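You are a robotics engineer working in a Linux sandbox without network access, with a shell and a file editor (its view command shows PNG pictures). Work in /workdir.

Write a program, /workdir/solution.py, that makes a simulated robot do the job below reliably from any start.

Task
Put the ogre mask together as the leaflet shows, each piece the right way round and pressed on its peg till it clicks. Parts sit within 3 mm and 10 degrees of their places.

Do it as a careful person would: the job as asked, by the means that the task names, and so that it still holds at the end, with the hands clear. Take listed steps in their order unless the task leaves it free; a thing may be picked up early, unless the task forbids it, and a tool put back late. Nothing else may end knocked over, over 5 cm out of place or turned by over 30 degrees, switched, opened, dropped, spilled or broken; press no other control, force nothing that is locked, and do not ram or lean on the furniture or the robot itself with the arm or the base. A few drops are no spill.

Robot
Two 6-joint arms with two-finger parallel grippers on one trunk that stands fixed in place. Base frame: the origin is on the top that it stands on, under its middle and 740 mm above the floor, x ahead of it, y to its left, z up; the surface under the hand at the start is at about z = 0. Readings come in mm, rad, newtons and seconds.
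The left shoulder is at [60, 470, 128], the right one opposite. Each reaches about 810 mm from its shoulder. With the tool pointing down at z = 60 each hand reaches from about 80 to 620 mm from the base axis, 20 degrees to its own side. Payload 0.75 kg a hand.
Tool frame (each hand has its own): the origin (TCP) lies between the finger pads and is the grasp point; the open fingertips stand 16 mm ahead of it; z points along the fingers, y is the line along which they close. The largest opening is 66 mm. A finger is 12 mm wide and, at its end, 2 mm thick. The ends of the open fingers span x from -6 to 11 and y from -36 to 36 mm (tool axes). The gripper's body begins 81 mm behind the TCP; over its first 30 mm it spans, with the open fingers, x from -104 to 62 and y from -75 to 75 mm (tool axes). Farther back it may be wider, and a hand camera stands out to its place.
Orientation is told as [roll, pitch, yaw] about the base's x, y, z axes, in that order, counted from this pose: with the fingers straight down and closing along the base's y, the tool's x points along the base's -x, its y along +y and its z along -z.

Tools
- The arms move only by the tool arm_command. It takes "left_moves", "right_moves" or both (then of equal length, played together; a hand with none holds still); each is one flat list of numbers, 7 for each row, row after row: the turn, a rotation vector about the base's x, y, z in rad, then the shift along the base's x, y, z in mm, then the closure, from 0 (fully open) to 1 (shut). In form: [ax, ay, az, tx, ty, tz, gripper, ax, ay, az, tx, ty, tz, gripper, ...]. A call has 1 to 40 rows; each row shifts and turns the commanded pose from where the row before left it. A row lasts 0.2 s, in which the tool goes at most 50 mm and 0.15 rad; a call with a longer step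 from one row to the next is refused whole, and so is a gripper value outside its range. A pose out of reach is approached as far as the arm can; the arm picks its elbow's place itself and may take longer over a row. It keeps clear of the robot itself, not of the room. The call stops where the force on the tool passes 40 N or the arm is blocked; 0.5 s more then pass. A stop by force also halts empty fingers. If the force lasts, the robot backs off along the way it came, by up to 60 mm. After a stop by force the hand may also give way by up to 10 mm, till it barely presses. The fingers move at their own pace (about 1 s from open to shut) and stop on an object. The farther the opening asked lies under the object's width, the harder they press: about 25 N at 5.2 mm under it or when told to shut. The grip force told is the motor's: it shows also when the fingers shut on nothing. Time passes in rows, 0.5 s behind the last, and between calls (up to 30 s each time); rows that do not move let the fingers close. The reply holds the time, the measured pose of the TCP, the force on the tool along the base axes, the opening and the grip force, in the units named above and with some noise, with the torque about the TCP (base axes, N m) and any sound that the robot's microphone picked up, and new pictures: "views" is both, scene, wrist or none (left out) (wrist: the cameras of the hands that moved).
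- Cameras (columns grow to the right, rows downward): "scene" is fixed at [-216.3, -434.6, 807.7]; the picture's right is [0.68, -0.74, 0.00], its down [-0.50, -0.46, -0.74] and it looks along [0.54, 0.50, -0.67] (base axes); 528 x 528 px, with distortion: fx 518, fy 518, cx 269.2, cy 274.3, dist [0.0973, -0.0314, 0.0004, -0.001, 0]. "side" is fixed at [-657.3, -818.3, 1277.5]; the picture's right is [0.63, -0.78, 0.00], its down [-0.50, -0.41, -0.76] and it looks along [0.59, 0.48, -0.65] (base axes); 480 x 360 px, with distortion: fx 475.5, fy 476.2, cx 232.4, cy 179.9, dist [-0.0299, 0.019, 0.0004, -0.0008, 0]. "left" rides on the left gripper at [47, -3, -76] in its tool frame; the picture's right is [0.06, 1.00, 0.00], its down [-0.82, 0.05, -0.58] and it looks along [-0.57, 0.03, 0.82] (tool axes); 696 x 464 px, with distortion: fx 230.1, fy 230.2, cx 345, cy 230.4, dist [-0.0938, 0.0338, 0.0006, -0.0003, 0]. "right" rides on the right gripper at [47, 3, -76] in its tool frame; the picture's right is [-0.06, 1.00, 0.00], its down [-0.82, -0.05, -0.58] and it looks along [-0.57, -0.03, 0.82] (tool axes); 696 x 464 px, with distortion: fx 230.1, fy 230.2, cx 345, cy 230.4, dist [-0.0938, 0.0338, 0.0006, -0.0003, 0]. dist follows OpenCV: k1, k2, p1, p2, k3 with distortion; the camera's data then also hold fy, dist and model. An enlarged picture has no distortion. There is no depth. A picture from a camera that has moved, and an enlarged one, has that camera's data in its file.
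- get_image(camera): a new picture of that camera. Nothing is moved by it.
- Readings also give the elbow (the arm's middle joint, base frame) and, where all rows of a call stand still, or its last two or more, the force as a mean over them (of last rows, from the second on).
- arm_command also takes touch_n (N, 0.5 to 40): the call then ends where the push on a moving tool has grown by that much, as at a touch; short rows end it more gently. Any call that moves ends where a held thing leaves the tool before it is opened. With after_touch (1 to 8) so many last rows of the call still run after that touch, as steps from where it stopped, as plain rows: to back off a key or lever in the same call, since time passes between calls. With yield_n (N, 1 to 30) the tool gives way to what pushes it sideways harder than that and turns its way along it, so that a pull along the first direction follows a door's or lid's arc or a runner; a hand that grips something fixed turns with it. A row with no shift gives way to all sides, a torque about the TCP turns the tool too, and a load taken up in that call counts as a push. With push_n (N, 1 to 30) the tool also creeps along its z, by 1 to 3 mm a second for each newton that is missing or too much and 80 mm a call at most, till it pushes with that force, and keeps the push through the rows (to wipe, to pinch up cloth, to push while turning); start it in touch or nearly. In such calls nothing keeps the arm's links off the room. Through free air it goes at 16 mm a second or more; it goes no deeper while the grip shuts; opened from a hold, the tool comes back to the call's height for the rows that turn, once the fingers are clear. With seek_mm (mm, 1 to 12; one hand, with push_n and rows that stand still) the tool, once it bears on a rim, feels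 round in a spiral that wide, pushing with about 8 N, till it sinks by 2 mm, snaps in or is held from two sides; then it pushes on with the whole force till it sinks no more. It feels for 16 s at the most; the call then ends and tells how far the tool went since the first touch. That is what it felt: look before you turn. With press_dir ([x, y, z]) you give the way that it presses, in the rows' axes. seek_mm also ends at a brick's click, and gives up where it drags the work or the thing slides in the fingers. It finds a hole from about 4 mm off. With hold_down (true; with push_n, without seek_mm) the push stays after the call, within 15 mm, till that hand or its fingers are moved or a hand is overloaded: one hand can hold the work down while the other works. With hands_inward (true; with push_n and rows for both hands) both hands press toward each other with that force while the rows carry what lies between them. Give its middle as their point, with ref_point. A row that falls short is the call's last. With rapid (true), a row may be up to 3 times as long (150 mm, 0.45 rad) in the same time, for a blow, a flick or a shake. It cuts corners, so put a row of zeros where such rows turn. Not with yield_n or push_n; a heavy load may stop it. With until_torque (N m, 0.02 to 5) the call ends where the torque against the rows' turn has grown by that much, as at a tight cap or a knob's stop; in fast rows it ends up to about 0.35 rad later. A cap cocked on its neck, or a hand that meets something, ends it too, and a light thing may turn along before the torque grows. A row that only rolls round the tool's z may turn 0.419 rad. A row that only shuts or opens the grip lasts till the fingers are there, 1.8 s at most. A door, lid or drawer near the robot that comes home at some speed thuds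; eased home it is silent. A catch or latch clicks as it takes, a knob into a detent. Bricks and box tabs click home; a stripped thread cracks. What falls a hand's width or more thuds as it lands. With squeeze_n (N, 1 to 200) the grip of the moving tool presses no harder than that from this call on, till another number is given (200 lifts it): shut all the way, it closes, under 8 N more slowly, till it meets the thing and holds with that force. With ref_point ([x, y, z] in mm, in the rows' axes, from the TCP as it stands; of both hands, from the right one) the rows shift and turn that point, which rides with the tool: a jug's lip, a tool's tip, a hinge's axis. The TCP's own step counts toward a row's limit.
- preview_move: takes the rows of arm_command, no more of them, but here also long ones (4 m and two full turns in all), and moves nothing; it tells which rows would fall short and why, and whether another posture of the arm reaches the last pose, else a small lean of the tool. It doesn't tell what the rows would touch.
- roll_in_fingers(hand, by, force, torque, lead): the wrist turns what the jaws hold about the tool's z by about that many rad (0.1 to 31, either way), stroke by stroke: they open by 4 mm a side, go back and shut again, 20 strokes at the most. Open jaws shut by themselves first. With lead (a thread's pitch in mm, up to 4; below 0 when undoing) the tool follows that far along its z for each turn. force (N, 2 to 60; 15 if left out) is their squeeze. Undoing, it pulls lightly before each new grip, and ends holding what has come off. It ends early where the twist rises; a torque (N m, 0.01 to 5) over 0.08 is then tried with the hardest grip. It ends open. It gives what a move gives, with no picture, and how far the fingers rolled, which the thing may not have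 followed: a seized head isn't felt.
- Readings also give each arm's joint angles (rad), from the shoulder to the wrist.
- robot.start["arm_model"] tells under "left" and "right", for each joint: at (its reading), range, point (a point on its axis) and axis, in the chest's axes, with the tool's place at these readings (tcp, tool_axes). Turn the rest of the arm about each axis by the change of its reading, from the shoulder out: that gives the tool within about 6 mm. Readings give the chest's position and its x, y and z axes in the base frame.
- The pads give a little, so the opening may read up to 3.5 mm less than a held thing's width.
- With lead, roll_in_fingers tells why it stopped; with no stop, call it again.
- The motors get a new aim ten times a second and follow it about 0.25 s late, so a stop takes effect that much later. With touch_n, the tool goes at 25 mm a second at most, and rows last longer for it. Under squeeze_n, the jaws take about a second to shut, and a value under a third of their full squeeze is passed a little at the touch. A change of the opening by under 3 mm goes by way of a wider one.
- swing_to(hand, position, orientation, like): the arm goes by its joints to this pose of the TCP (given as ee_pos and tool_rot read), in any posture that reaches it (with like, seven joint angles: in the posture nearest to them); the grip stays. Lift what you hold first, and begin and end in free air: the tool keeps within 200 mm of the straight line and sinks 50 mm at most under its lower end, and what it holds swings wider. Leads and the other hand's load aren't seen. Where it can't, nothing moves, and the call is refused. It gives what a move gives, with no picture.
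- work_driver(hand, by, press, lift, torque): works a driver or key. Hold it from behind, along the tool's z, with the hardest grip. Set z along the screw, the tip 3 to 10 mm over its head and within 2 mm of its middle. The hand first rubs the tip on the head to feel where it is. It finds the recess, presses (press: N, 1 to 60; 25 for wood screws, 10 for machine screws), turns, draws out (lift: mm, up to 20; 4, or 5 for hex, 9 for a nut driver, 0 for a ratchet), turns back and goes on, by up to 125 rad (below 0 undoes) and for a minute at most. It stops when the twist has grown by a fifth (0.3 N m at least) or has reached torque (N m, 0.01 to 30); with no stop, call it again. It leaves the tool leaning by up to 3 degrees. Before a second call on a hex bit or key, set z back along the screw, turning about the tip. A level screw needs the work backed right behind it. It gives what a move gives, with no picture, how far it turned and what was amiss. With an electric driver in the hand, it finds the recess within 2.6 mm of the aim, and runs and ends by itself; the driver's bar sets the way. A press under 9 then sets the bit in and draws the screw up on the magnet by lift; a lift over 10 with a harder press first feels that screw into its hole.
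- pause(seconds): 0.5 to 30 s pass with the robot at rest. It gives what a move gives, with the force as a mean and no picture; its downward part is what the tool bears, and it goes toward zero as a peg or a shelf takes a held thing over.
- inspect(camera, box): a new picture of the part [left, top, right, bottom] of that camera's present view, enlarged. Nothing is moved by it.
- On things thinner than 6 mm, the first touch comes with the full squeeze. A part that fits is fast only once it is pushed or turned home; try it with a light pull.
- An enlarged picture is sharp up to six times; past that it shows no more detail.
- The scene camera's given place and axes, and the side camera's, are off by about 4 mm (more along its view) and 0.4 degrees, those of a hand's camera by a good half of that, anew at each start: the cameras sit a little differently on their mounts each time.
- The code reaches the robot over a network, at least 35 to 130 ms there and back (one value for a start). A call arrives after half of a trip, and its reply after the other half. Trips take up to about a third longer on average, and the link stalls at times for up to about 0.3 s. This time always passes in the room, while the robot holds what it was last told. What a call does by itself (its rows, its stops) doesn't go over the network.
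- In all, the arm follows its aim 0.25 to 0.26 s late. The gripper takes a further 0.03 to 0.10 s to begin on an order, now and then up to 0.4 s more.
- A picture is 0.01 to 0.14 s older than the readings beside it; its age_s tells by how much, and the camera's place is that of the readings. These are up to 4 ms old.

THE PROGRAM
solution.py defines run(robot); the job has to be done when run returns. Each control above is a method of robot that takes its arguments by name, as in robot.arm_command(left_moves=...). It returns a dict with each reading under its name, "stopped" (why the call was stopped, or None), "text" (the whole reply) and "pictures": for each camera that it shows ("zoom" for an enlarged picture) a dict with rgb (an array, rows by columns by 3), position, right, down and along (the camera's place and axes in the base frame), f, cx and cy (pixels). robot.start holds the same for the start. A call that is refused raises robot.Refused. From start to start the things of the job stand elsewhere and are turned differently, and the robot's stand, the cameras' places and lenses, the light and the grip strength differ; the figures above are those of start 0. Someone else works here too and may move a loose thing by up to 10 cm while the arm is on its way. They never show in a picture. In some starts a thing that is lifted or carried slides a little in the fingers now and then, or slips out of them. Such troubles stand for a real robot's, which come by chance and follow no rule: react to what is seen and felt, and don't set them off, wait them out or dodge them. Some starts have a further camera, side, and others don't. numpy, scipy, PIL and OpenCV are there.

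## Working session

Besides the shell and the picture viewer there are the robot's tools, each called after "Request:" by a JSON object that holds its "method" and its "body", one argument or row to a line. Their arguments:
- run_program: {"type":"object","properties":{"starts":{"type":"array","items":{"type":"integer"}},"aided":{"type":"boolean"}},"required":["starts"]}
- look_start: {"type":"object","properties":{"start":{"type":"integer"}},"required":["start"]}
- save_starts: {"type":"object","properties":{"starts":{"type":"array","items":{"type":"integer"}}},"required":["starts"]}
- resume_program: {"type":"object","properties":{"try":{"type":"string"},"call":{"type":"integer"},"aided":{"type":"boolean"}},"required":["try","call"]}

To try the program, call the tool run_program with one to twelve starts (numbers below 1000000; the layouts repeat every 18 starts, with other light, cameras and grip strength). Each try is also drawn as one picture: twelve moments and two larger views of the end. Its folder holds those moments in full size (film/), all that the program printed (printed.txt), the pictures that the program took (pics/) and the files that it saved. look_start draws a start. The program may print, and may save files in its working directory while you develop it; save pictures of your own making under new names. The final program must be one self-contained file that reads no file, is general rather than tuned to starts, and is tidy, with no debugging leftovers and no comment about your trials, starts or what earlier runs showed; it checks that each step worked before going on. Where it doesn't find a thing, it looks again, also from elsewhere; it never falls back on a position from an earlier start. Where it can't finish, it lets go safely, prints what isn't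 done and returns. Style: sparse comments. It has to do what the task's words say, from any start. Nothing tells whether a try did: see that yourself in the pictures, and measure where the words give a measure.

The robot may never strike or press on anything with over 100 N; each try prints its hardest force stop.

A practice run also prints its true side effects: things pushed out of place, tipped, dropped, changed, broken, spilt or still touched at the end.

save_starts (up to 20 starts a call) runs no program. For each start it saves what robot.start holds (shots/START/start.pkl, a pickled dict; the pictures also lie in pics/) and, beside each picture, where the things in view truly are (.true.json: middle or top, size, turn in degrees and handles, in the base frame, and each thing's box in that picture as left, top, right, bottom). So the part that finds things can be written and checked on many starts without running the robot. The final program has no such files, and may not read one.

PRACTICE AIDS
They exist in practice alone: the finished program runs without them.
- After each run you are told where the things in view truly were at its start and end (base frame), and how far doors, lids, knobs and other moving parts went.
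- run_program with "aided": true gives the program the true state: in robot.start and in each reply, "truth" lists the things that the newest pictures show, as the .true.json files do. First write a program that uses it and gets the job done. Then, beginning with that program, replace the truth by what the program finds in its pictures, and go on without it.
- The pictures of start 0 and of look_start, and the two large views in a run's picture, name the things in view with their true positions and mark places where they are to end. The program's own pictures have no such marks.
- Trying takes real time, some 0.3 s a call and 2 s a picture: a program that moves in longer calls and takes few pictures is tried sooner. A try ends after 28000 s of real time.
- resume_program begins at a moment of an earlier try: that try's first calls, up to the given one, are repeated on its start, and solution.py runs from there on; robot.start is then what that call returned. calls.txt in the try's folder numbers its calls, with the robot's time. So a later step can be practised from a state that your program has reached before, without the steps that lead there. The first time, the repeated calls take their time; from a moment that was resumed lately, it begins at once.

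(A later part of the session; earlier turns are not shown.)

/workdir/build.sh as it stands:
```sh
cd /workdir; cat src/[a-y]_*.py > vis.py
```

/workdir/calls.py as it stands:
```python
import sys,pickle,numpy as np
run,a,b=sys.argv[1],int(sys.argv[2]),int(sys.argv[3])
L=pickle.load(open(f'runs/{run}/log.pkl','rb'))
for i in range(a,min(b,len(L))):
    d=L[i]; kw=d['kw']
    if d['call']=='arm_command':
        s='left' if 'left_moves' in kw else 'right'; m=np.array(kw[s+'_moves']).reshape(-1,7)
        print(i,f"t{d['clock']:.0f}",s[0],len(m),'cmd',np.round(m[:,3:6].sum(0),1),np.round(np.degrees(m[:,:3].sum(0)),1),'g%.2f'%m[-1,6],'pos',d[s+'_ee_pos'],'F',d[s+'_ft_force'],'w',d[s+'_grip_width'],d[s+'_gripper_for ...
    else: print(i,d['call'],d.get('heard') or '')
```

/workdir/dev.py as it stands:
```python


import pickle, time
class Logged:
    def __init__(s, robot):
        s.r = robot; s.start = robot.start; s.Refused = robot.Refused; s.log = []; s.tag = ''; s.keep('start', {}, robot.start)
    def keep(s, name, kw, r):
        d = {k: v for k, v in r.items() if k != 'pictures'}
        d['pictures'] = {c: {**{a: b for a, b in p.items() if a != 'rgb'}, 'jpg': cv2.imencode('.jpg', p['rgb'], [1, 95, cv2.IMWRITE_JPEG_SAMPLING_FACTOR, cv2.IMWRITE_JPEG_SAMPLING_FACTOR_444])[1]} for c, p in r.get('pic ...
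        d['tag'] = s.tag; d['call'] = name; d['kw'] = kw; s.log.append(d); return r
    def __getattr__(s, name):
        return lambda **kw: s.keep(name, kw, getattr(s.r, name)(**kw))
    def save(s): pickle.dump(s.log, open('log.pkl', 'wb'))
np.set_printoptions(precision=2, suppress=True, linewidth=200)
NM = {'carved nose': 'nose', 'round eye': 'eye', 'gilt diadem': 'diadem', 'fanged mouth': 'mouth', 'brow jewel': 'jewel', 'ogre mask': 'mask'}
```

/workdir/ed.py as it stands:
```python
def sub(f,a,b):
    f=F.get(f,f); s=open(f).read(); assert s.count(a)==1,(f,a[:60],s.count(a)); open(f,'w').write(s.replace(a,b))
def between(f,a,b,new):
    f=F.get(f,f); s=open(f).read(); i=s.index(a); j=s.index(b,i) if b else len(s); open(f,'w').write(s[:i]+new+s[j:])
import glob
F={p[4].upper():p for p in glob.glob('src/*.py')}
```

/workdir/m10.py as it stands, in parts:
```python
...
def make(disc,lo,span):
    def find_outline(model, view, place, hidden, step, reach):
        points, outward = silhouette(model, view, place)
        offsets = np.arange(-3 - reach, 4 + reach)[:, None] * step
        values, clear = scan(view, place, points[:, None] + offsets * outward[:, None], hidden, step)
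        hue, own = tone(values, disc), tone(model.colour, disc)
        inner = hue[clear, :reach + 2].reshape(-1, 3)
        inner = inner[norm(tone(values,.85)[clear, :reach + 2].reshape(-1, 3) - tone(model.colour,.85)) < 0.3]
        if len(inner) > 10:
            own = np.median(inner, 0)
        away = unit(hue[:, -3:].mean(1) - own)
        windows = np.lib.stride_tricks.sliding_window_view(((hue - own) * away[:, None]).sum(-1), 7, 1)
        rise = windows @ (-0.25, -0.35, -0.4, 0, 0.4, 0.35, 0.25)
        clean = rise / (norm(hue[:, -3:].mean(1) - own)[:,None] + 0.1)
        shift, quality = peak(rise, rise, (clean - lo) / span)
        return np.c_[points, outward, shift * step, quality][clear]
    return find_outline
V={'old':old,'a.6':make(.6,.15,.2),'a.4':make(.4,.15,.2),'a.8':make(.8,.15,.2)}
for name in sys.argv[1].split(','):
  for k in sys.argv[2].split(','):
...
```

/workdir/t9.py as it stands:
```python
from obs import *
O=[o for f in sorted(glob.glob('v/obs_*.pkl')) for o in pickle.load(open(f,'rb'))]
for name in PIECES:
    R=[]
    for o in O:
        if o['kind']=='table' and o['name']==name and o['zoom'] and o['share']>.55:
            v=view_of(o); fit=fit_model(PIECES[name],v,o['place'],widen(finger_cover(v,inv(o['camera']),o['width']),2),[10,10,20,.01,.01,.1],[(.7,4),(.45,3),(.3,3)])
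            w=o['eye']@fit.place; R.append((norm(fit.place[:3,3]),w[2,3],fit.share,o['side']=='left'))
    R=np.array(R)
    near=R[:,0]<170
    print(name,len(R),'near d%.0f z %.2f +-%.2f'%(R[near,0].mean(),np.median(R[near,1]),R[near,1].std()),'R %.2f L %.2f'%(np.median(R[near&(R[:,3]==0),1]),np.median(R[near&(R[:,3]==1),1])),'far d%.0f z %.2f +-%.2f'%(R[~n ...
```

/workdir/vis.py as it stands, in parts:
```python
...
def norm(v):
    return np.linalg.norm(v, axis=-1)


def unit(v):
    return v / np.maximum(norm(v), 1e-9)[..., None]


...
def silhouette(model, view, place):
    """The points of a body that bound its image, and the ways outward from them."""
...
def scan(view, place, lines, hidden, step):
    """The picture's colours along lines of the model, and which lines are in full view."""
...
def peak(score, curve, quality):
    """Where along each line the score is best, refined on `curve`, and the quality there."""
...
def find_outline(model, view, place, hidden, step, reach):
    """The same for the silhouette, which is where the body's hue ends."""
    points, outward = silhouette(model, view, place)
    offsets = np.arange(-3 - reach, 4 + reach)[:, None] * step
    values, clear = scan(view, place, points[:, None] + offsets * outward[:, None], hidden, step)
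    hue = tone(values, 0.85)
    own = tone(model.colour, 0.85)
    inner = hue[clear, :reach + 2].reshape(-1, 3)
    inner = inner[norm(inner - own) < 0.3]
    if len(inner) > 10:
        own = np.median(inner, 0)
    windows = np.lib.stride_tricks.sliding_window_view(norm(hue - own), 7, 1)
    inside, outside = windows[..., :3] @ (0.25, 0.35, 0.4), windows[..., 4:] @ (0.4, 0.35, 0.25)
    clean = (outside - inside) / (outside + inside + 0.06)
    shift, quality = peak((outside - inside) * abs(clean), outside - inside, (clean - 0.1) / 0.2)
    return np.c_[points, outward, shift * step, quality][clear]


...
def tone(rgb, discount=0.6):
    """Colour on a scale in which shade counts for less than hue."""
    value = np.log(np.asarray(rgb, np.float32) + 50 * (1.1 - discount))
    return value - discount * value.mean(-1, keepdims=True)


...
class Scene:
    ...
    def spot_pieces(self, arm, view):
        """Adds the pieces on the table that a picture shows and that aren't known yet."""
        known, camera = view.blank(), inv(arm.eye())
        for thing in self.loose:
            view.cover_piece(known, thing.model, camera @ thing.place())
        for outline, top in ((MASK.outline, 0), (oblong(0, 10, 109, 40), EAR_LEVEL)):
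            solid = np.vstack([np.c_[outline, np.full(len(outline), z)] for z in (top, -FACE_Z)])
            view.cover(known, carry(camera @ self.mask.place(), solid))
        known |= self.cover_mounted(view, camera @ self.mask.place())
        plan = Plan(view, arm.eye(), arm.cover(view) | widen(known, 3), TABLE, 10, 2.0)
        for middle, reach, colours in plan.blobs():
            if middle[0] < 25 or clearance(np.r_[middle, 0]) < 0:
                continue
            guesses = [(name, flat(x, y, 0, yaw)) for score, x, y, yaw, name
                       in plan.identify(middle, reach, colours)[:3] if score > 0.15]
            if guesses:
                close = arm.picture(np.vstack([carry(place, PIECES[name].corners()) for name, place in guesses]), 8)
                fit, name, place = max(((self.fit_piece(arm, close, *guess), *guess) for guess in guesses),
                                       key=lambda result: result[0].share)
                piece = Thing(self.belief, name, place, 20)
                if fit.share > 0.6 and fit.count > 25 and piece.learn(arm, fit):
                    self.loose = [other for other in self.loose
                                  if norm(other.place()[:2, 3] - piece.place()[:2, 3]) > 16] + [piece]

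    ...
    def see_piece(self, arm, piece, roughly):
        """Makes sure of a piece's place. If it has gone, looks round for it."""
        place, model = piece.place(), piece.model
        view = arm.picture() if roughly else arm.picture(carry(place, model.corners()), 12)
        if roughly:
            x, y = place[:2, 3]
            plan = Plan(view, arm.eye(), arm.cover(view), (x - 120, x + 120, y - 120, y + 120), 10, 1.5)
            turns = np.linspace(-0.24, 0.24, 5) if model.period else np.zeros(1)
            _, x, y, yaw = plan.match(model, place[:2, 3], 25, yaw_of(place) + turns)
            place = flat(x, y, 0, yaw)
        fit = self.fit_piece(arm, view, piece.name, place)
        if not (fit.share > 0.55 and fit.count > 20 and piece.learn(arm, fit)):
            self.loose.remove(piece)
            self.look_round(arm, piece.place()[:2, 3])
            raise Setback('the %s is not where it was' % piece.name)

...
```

```bash
cd /workdir && python3 - <<'E'
from ed import *
between('D','''    """The same for the silhouette''',"    return np.c_[points, outward, shift * step, quality][clear]\n\n\ndef find_fingers",'''    """The same for the silhouette, where the body's colour gives way to what is behind it."""
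    points, outward = silhouette(model, view, place)
    offsets = np.arange(-3 - reach, 4 + reach)[:, None] * step
    values, clear = scan(view, place, points[:, None] + offsets * outward[:, None], hidden, step)
    hue, own = tone(values, 0.8), tone(model.colour, 0.8)
    inner = hue[clear, :reach + 2].reshape(-1, 3)
    inner = inner[norm(inner - own) < 0.32]
    behind = hue[:, -3:].mean(1, keepdims=True) - (np.median(inner, 0) if len(inner) > 10 else own)
    windows = np.lib.stride_tricks.sliding_window_view((hue * unit(behind)).sum(-1), 7, 1)
    rise = windows @ (-0.25, -0.35, -0.4, 0, 0.4, 0.35, 0.25)
    shift, quality = peak(rise, rise, (rise / (norm(behind) + 0.1) - 0.15) / 0.2)
''')
sub('H',"fit.share > 0.55 and fit.count > 20","fit.share > 0.52 and fit.count > 20")
sub('H',"if fit.share > 0.6 and fit.count > 25","if fit.share > 0.56 and fit.count > 25")
E
bash build.sh; export OMP_NUM_THREADS=1; python3 m1.py & python3 t9.py > v/o.txt; wait; cat v/o.txt
cat > slides.py <<'E'
import sys,re,numpy as np
for run in sys.argv[1:]:
    prev=None
    for l in open(f'runs/{run}/trace.txt'):
        if '> pick' in l: prev=None; name=l.split('> pick')[1].split('<')[0]
        if ' push' in l: prev=None
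        if 'see_held' in l and 'grasp' in l:
            g=np.array(re.findall(r'-?\d+\.\d+',l.split('grasp')[1]),float)
            if prev is not None and (abs(g[:3]-prev[:3]).max()>2 or abs(g[3:5]-prev[3:5]).max()>3): print(run,l.split()[0],name,prev,g,re.findall(r'fit\(.*?\)',l))
            prev=g
E
python3 slides.py $(cd runs; ls -d 018* 019* 021*)
```

```text
nose 35 med res 0.172 -> 0.141 msx% 0.26(0.42) msy% -0.26(0.32) moy 0.16(0.04) mz -0.27(0.26) mzslope -0.24(0.18) foot -0.05(0.09) upper -0.05(0.07) upz 0.34(0.31) z 0.23
eye 72 med res 0.109 -> 0.063 msx% 0.35(0.49) msy% 0.45(0.49) moy 0.00(0.03) mz 0.09(0.20) mzslope 0.14(0.26) foot -0.07(0.06) upper 0.26(0.04) upz -0.94(0.23) z 0.03
diadem 43 med res 0.155 -> 0.099 msx% -0.01(0.09) msy% 0.41(0.17) moy -0.06(0.02) mz -0.26(0.15) mzslope -0.14(0.05) foot 0.01(0.05) upper 0.14(0.03) upz -0.74(0.17) z -0.14
eyebrow 75 med res 0.108 -> 0.065 msx% -0.01(0.30) msy% -6.96(1.90) moy 0.26(0.13) mz 0.21(0.21) mzslope -0.26(0.25) foot -0.16(0.06) upper -0.00(0.03) upz -0.27(0.19) z 0.04
mouth 40 med res 0.109 -> 0.073 msx% 0.21(0.15) msy% 0.32(0.26) moy -0.01(0.02) mz -0.46(0.20) mzslope 0.10(0.12) foot -0.01(0.06) upper 0.15(0.03) upz -0.85(0.20) z 0.06
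moustache 62 med res 0.096 -> 0.086 msx% 0.00(0.10) msy% 1.10(0.24) moy -0.02(0.02) mz -0.12(0.13) mzslope 0.35(0.18) foot 0.14(0.05) upper 0.07(0.02) upz -0.45(0.14) z 0.30
ear ornament 70 med res 0.116 -> 0.091 msx% -1.08(0.29) msy% -0.23(0.21) moy 0.02(0.04) mz 0.22(0.21) mzslope -0.05(0.05) foot -0.22(0.06) upper 0.04(0.03) upz 0.02(0.23) z -0.01
jewel 32 med res 0.086 -> 0.065 msx% 0.00(3.00) msy% 0.00(3.00) moy 0.00(0.50) mz 0.00(2.00) mzslope 0.00(1.00) foot -0.13(0.09) upper 0.14(0.07) upz -0.27(0.37) z 0.01
nose 35 near d131 z 1.05 +-1.00 R 1.41 L 0.51 far d407 z -0.74 +-2.86 share 0.95
eye 72 near d131 z 0.16 +-0.88 R -0.02 L 0.30 far d387 z -1.38 +-1.49 share 0.93
diadem 43 near d132 z -0.31 +-0.95 R -0.08 L -0.57 far d395 z -0.43 +-1.25 share 0.96
eyebrow 75 near d134 z -0.43 +-1.00 R -0.49 L -0.43 far d400 z -2.39 +-1.25 share 0.85
mouth 40 near d132 z 0.30 +-0.84 R -0.12 L 0.34 far d401 z -0.92 +-0.54 share 0.99
moustache 62 near d132 z 0.20 +-0.87 R -0.01 L 0.34 far d370 z 0.53 +-1.10 share 0.88
ear ornament 70 near d136 z -0.56 +-1.16 R -0.34 L -0.59 far d393 z -1.55 +-1.64 share 0.91
jewel 32 near d129 z 0.21 +-1.02 R 0.46 L -0.42 far d388 z -2.50 +-2.78 share 1.0
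019_start0 508  R moustache [ 26.8  -2.5   7.9   0.3  -1.7 178.6] [ 24.9  -2.2   5.6   0.3   0.7 178.7] ['fit(0.87,237)']
019_start2 734  R moustache [ 28.7  -2.1   9.3   0.3  -0.9 175.7] [ 26.6  -1.9   7.2   0.4   0.4 175.9] ['fit(0.79,207)']
019_start2 851  R moustache [ 28.2  -2.   10.   -0.2  -0.3 175.4] [ 2.600e+01 -1.900e+00  7.900e+00 -1.000e-01  1.000e+00  1.756e+02] ['fit(0.81,217)']
021_start5 520  L ear ornament [ -0.2   1.1   5.3   0.6   0.2 -90.3] [ -0.3   0.7   8.4   0.3   0.  -90. ] ['fit(0.85,256)']
021_start6 59  L nose [-1.4  2.5  4.4 -0.1  0.4  0.1] [-1.4  2.5  6.5  0.   0.8 -0.2] ['fit(0.73,118)']
021_start6 85  R nose [ -2.2   2.4   5.9  -0.2   0.3 179.4] [  0.9   2.5   5.6   0.   -2.7 179.6] ['fit(0.69,111)']
021_start7 571  L ear ornament [  0.3   0.3   6.7   0.9   0.1 -90.4] [  0.3  -0.2   9.6  -0.3   0.  -89.9] ['fit(0.85,257)']
021_start9 240  L diadem [0.8 9.6 4.5 0.3 0.1 0.1] [ 1.2  9.6  6.8  0.4 -0.1 -0.2] ['fit(0.98,687)']
021_start9 369  R eyebrow [  1.5   1.5   6.8   0.3   0.8 179.5] [  1.3   1.4   9.3   0.3   1.2 179.8] ['fit(0.93,123)']
```

```bash
cd /workdir && cat > stats.py <<'E'
import sys,re,numpy as np,collections,glob
np.set_printoptions(precision=1,suppress=True,linewidth=150)
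runs=sorted(r for p in sys.argv[1:] for r in glob.glob(f'runs/{p}*'))
S=collections.defaultdict(list); J=collections.defaultdict(list); P=collections.Counter(); OFF=collections.defaultdict(list); pops=[]; PR=collections.Counter()
num=lambda s: np.array(re.findall(r'-?\d+\.\d+',s),float)
for run in runs:
    T=open(run+'/trace.txt').read().split('\n'); name=None; pressing=False
    for i,l in enumerate(T):
        if '> mount' in l: name=l.split('> mount ')[1].split(' <')[0]; pressing=False; P[name]+=1
        if '> press' in l: pressing=True; PR[name]+=1
        if 'pop' in l or ('**' in l and 'None heard=snap' not in l): pops.append((run[5:],name,l.strip()[:90]))
        if ' push R' in l and not pressing:
            snap='snap' in T[i-1] and '**' in T[i-1]; nxt=[t for t in T[i+1:i+5] if 'see_both' in t]
            if nxt and ' rel ' in nxt[0]:
                r=num(nxt[0].split(' rel ')[1]); (S if snap or np.linalg.norm(r[:3])<4.7 else J)[name].append(r)
        if ' offset R' in l and 'None' not in l: OFF[name].append(num(l.split(')<')[-1]))
for n in P:
    a=np.array(S[n]); j=np.array(J[n]).reshape(-1,6)
    print(f'{n:13s} mounts {P[n]} on {len(a)} jams {len(j)} press {PR[n]} rel',a.mean(0),'sd',a.std(0),'off',np.mean(OFF[n],0)[:3] if OFF[n] else '',len(OFF[n]),'jam z',np.sort(j[:,2])[:6])
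for p in pops: print(p)
E
python3 stats.py 021
```

```text
nose          mounts 9 on 8 jams 13 press 0 rel [ 0.  -0.1  0.5  0.6  0.4  0.1] sd [0.2 0.2 0.4 0.7 0.3 0.2] off [-0.1 -0.4  0.3] 8 jam z [7.8 7.9 7.9 8.  8.  8. ]
eye           mounts 16 on 16 jams 0 press 0 rel [ 0.1 -0.1  0.9  0.4  0.2  0.1] sd [0.1 0.1 0.4 1.1 1.5 0.3] off [-0. -0.  1.] 16 jam z []
diadem        mounts 8 on 8 jams 1 press 0 rel [ 0.1  0.3 -0.1  0.5 -0.3 -0. ] sd [0.1 0.1 0.2 0.5 0.2 0.2] off [0.2 0.2 0.6] 8 jam z [8.1]
eyebrow       mounts 16 on 16 jams 3 press 0 rel [-0.   0.2 -0.6  0.8  1.1 -0.2] sd [0.9 0.2 0.5 0.8 0.7 0.3] off [ 0.   0.1 -0.3] 16 jam z [6.5 6.6 7.9]
mouth         mounts 8 on 8 jams 2 press 0 rel [0.  0.2 0.4 0.4 0.1 0.1] sd [0.1 0.1 0.2 0.7 0.4 0.1] off [0.  0.2 0.6] 8 jam z [8.4 8.5]
moustache     mounts 7 on 6 jams 4 press 10 rel [0.1 0.1 2.3 1.3 1.4 0.2] sd [0.4 0.2 0.3 0.9 0.7 0.3] off [-0.   0.   1.3] 6 jam z [ 5.2  9.3  9.6 10.1]
ear ornament  mounts 12 on 12 jams 0 press 12 rel [-0.   0.   2.3  1.2  1.7 -0.1] sd [0.4 0.3 0.7 0.6 0.5 0.2] off [-0.1  0.2  0.5] 12 jam z []
jewel         mounts 6 on 6 jams 0 press 0 rel [-0.3  0.3 -0.1  1.1  1.3  0.3] sd [0.1 0.1 0.2 0.9 0.4 0.4] off [-0.2  0.2  0.6] 6 jam z []
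('021_start12', 'moustache', '551  ** right None heard=pop')
('021_start9', 'moustache', '535  ** right None heard=pop')
```

```bash
cd /workdir && awk '$1>=533 && $1<=620' runs/021_start12/trace.txt | cut -c1-140 | grep -v "see_mask"|head -40; python3 calls.py 021_start12 541 553 | cut -c1-150; awk '$1>=515 && $1<=600' runs/021_start9/trace.txt | cut -c1-140 | grep -v "see_mask"|head -30; python3 calls.py 021_start9 526 537 | cut -c1-150
```

```text
 533  push R <228.1 -134.8 30.0 | 0.0 0.0 -90.0> 3.20 -> None [15] snaps 7 free 2.9 <-1.2 -1.1 4.0 | 1.3 2.0 0.1>
 534  see_held R -> None [0] fit(0.77,256) w 19.0 grasp <-30.7 -2.3 5.9 | -1.4 13.4 -177.5>
 534  see_both R -> True [1] moustache rel <2.3 -0.0 10.1 | 2.2 -11.4 0.6>
 538  descend R <227.8 -134.8 43.0 | 0.0 0.0 -90.0> 1.20 1.50 -> 0.34 [3] <0.3 0.2 0.3 | 1.0 1.0 0.2>
 539  see_held R -> None [0] fit(0.72,241) w 19.0 grasp <-30.7 -2.3 5.9 | -1.6 14.3 -177.8>
 539  see_both R -> True [1] moustache rel <1.6 0.3 13.5 | 1.2 -0.0 0.5>
 541  descend R <227.9 -134.8 40.5 | 0.0 0.0 -90.0> 1.00 -> -0.19 [2] <-0.2 -0.2 -0.2 | 1.5 0.8 0.3>
 549  push R <227.9 -134.8 30.0 | 0.0 0.0 -90.0> 3.20 -> None [8] snaps 7 free -0.7 <-0.5 -0.5 2.7 | 2.9 2.6 0.1>
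 550  see_held R -> None [0] fit(0.68,227) w 19.0 grasp <-30.8 -2.3 6.0 | -1.7 14.2 -177.9>
 550  see_both R -> True [1] moustache rel <0.5 0.0 1.9 | 3.0 2.7 0.3>
 551  ** right None heard=pop 
 553  offset R (moustache <0.0 -38.0 0.0 | 0.0 0.0 0.0>) -> [-0.08 -0.12  1.36 -0.    0.02  0.04] [0] fit(0.85,307)<-0.1 -0.1 1.4 | -0.2 0.9
 553 > press R moustache <0.0 -38.0 0.0 | 0.0 0.0 2.4>
 559  descend R <226.1 -135.2 50.0 | 0.0 0.0 93.2> 1.00 1.50 -> 0.37 [3] <-0.3 0.5 0.4 | -0.5 -0.7 0.1>
 562  ** right None heard=snap 
 563  push R <226.1 -135.2 45.0 | 0.0 0.0 93.2> -4 -> None [4] snaps 8 free 3.4 <-0.1 -0.4 0.3 | -1.0 -1.6 0.1>
 564 > press R moustache <0.0 -38.0 0.0 | 0.0 0.0 2.4>
 569  descend R <226.5 -135.1 50.0 | 0.0 0.0 93.3> 1.00 1.50 -> 0.00 [3] <-0.2 0.3 0.0 | -0.4 -0.7 0.1>
 583  push R <226.5 -135.1 45.0 | 0.0 0.0 93.3> -4 -> None [14] snaps 8 free 3.4 <-0.2 -0.7 0.2 | -1.2 -2.0 0.2>
 584 > press R mouth <0.0 -72.1 0.0 | 0.0 0.0 -0.2>
 590  descend R <194.1 -134.8 49.8 | 0.0 0.0 93.5> 1.00 1.50 -> -1.12 [4] <-0.0 -0.5 -1.1 | -0.8 -0.4 0.2>
 592  ** right None heard=snap 
 593  push R <194.1 -134.8 44.8 | 0.0 0.0 93.5> -4 -> None [3] snaps 9 free 3.4 <-0.6 0.8 0.4 | -0.7 -0.6 0.3>
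 594 > fetch ear ornament <89.8 8.0 -15.6 | 0.0 0.0 0.0>
 594  > bring_near ear ornament<475.7 248.8 0.0 | 0.0 0.0 44.0> ((0.26 <0.0 0.0 12.0 | 0.0 0.0 90.0>) (0.68 <0.0 0.0 12.0 | 0.0 0.0 -90.0>))
 594   > pick L ear ornament<475.7 248.8 0.0 | 0.0 0.0 44.0> <0.0 0.0 5.0 | 0.0 0.0 -90.0>
 599    see_piece L ear ornament<475.7 248.8 0.0 | 0.0 0.0 44.0> True -> None [1] fit(0.97,332)ear ornament<475.7 249.0 0.0 | 0.0 0.0 43.9>
 601    see_piece L ear ornament<475.7 249.0 0.0 | 0.0 0.0 43.9> False -> None [1] fit(0.96,328)ear ornament<475.7 249.1 0.0 | 0.0 0.0 43.9>
 605    descend L <475.7 249.1 5.0 | 0.0 0.0 -46.1> 1.20 -> 0.36 [4] <0.1 -0.0 0.4 | 0.1 -0.8 0.2>
 608    see_held L -> None [1] fit(0.91,274) w 24.4 grasp <0.1 -0.4 4.2 | 0.3 -0.0 -90.5>
 608   > put_down L <258.0 30.0 0.0 | 0.0 0.0 44.0>
 612    see_held L -> None [1] fit(0.88,266) w 24.4 grasp <0.1 -0.7 3.9 | 0.1 0.0 -90.4>
 615    descend L <258.0 30.0 -1.0 | 0.0 0.0 44.0> 3 1.50 -> 0.46 [3] <-0.9 0.5 0.5 | -0.7 0.7 0.0>
 617  > pick R ear ornament<257.0 29.7 0.0 | 0.0 0.0 44.0> <0.0 0.0 12.0 | 0.0 0.0 90.0>
541 t752 r 2 cmd [ 0.1 -0.3 -1.6] [ 0.2 -0.3  0.2] g1.00 pos [226.7, -96.7, 65.0] F [4.0, 8.1, -1.8] w 19.0 33.3  
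542 t753 r 2 cmd [-0.3  0.2 -1.4] [ 0.4  0.  -0.3] g1.00 pos [226.7, -96.7, 64.4] F [4.1, 8.1, -1.0] w 19.0 33.2  
543 t754 r 2 cmd [-0.4 -0.2 -1.7] [ 0.3 -0.1  0.2] g1.00 pos [226.1, -96.3, 63.3] F [2.9, 8.3, -1.3] w 19.0 33.2  
544 t755 r 2 cmd [ 0.2 -0.3 -1.6] [ 0.2 -0.2 -0.1] g1.00 pos [225.8, -96.3, 62.7] F [2.9, 6.7, -0.9] w 19.0 32.6  
545 t756 r 2 cmd [ 0.5 -0.7 -1.6] [ 0.1 -0.3  0. ] g1.00 pos [225.8, -96.3, 61.0] F [2.7, 7.8, -1.8] w 19.0 33.0  
546 t757 r 2 cmd [ 0.3 -0.7 -1.6] [ 0.1 -0.3 -0. ] g1.00 pos [225.6, -96.6, 60.5] F [3.7, 9.9, -0.2] w 19.0 33.4  
547 t758 r 2 cmd [ 0.4 -0.5 -1.5] [ 0.2 -0.3 -0. ] g1.00 pos [225.6, -96.5, 59.8] F [3.3, 9.5, 0.9] w 19.0 33.2  
548 t759 r 2 cmd [-1.4  3.1  2.7] [0.1 0.3 0.4] g1.00 pos [225.4, -96.6, 60.0] F [0.9, -0.2, -4.0] w 19.0 32.9  
549 inspect 
550 t761 r 1 cmd [0. 0. 0.] [-0. -0. -0.] g0.65 pos [225.4, -96.5, 60.3] F [1.0, 3.7, -1.9] w 23.2 0.0 pop 
551 t764 r 8 cmd [ 0.   0.2 57.3] [ 0.8 -0.4  0.1] g0.65 pos [226.2, -97.3, 112.0] F [0.5, 2.9, -6.3] w 23.2 0.0  
552 inspect 
 516  push R <250.4 -122.0 30.0 | 0.0 0.0 -83.2> 3.20 -> None [6] snaps 7 free 3.1 <0.4 0.1 5.6 | 1.0 0.9 -0.1>
 517  see_held R -> None [0] fit(0.85,300) w 19.7 grasp <26.7 -2.2 6.9 | -0.5 -6.5 -3.8>
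 517  see_both R -> True [1] moustache rel <-1.9 1.5 9.3 | 1.6 9.6 0.1>
 520  descend R <250.2 -121.8 43.0 | 0.0 0.0 -83.2> 1.20 1.50 -> 1.49 [2] <-0.4 1.1 1.5 | 1.3 0.2 0.2>
 521  see_held R -> None [0] fit(0.90,319) w 19.7 grasp <26.6 -2.2 7.2 | -0.6 -7.7 -3.7>
 521  see_both R -> True [1] moustache rel <-2.0 2.4 14.6 | 1.3 1.4 0.0>
 525  descend R <250.2 -121.8 40.5 | 0.0 0.0 -83.1> 1.00 -> -0.48 [4] <0.6 -0.8 -0.5 | 1.2 1.3 -0.2>
 533  push R <250.2 -121.8 30.0 | 0.0 0.0 -83.1> 3.20 -> None [8] snaps 7 free 3.1 <0.5 -0.3 2.6 | 1.7 2.2 0.2>
 534  see_held R -> None [0] fit(0.80,282) w 19.7 grasp <26.5 -2.2 7.2 | -0.6 -7.5 -3.7>
 534  see_both R -> True [1] moustache rel <-0.4 0.4 2.7 | 1.7 1.9 0.5>
 535  ** right None heard=pop 
 537  offset R (moustache <0.0 -38.0 0.0 | 0.0 0.0 0.0>) -> [ 0.3   0.18  0.94  0.01 -0.03 -0.01] [0] fit(0.68,290)<0.3 0.2 0.9 | 0.5 -1.8 -
 537 > press R moustache <0.0 -38.0 0.0 | 0.0 0.0 -0.4>
 543  descend R <249.2 -120.7 50.0 | 0.0 0.0 -86.8> 1.00 1.50 -> 0.72 [3] <0.1 0.2 0.7 | 0.8 0.8 0.2>
 546  ** right None heard=snap 
 547  push R <249.2 -120.7 45.0 | 0.0 0.0 -86.8> -4 -> None [4] snaps 8 free 3.1 <-0.1 0.3 0.7 | 1.1 1.6 -0.0>
 548 > press R moustache <0.0 -38.0 0.0 | 0.0 0.0 -0.4>
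 553  descend R <249.6 -120.3 50.0 | 0.0 0.0 -87.0> 1.00 1.50 -> -0.45 [3] <0.4 -0.3 -0.5 | 0.7 1.0 -0.2>
 568  push R <249.6 -120.3 45.0 | 0.0 0.0 -87.0> -4 -> None [15] snaps 8 free 3.4 <-0.5 -0.0 1.0 | 1.6 2.4 0.1>
 569 > press R mouth <0.0 -72.1 0.0 | 0.0 0.0 0.1>
 574  descend R <217.8 -123.3 49.8 | 0.0 0.0 -87.1> 1.00 1.50 -> -1.05 [3] <0.5 -0.3 -1.0 | 0.5 1.0 -0.1>
 577  ** right None heard=snap 
 578  push R <217.8 -123.3 44.8 | 0.0 0.0 -87.1> -4 -> None [4] snaps 9 free 2.8 <0.3 -0.0 1.4 | 1.1 1.6 -0.1>
 579 > fetch ear ornament <89.8 8.0 -15.6 | 0.0 0.0 0.0>
 579  > bring_near ear ornament<220.6 362.7 0.0 | 0.0 0.0 27.6> ((0.22 <0.0 0.0 12.0 | 0.0 0.0 90.0>) (0.71 <0.0 0.0 12.0 | 0.0 0.0 -90.0>))
 579   > pick L ear ornament<220.6 362.7 0.0 | 0.0 0.0 27.6> <0.0 0.0 5.0 | 0.0 0.0 -90.0>
 584    see_piece L ear ornament<220.6 362.7 0.0 | 0.0 0.0 27.6> True -> None [1] fit(0.96,327)ear ornament<221.1 363.2 0.0 | 0.0 0.0 27.7>
 586    see_piece L ear ornament<221.1 363.2 0.0 | 0.0 0.0 27.7> False -> None [1] fit(0.97,332)ear ornament<221.3 363.1 0.0 | 0.0 0.0 27.7>
 590    descend L <221.3 363.1 5.0 | 0.0 0.0 -62.3> 1.20 -> 0.25 [4] <-0.3 0.6 0.3 | 0.4 -0.3 0.4>
 593    see_held L -> None [1] fit(0.89,270) w 24.4 grasp <0.2 -1.2 5.7 | 0.4 -0.4 -90.8>
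526 t722 r 2 cmd [-0.4 -1.3  0.1] [-0.4  0.1  0. ] g1.00 pos [249.4, -145.7, 63.1] F [-3.4, -6.7, -0.1] w 19.7 32.7  
527 t723 r 2 cmd [-1.1 -0.1 -0. ] [-0.   0.3 -0.1] g1.00 pos [248.9, -146.1, 63.1] F [-0.6, -1.1, 0.3] w 19.7 33.6  
528 t724 r 2 cmd [-1.1 -1.8 -3.7] [-0.  0.  0.] g1.00 pos [248.6, -146.3, 60.6] F [1.8, 2.9, 0.4] w 19.7 33.2  
529 t725 r 2 cmd [-0.1  0.1 -2.1] [ 0.3 -0.1  0. ] g1.00 pos [248.1, -146.6, 60.0] F [2.7, 3.4, 3.0] w 19.7 33.0  
530 t726 r 2 cmd [ 0.9  0.2 -1.8] [ 0.3 -0.4  0.2] g1.00 pos [248.3, -146.8, 58.5] F [0.6, 2.2, 6.5] w 19.7 33.1  
531 t728 r 2 cmd [ 0.4  0.5 -1.8] [ 0.4 -0.3 -0.4] g1.00 pos [248.6, -146.7, 54.9] F [2.3, 2.7, 3.1] w 19.7 33.5  
532 t728 r 2 cmd [-0.4  1.5  3.5] [ 0.2 -0.   0.2] g1.00 pos [248.6, -146.8, 54.9] F [0.6, 0.7, 0.6] w 19.7 33.5  
533 inspect 
534 t731 r 1 cmd [0. 0. 0.] [0. 0. 0.] g0.64 pos [248.8, -146.4, 55.1] F [0.4, 1.5, -1.5] w 23.9 0.0 pop 
535 t733 r 8 cmd [ 0.5  0.9 56.2] [ 0.9 -0.5  0.3] g0.64 pos [248.8, -146.1, 105.3] F [0.8, 1.0, -4.4] w 23.9 0.0  
536 inspect 
```

```bash
cd /workdir; ls; wc -l src/*; cat mk.sh build.sh
```

```text
build.sh
c_parts_old.txt
cal0.pkl
cal13.pkl
calls.py
common.py
dbg.py
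dev.py
dev2.py
e1.py
e10.py
e11.py
e2.py
e3.py
e4.py
e5.py
e6.py
e7.py
e8.py
e9.py
ed.py
fits6.pkl
g1.py
half.npy
k1.py
k10.py
k2.py
k3.py
k4.py
k5.py
k6.py
k7.py
k8.py
k9.py
lst.py
m1.py
m10.py
m2.py
m3.py
m4.py
m5.py
m6.py
m7.py
m8.py
m9.py
mk.sh
obs.py
pics
plot.py
poses0.pkl
poses1.pkl
poses2.pkl
poses3.pkl
rep.py
rep2.py
replay.py
runs
s1.py
s2.py
s3.py
s4.py
s5.py
s6.py
s7.py
s8.py
seg.pkl
sfm.py
sh.py
shots
show.py
slides.py
solution.py
src
start0
stats.py
t1.py
t2.py
t3.py
t4.py
t5.py
t6.py
t7.py
t8.py
t9.py
tr.py
trace.py
u1.py
u2.py
u3.py
u4.py
u5.py
u6.py
under.pkl
under2.pkl
v
vis.py
x1.py
   79 src/a_head.py
  149 src/b_models.py
   61 src/c_parts.py
  320 src/d_vision.py
  148 src/e_arm.py
   75 src/f_belief.py
  257 src/g_hand.py
  493 src/h_job.py
 1582 total
cd /workdir; cat src/[a-y]_*.py > vis.py; cat src/[a-y]_*.py dev.py ${1:-trace.py} > solution.py; python3 -c "import solution"
cd /workdir; cat src/[a-y]_*.py > vis.py
```

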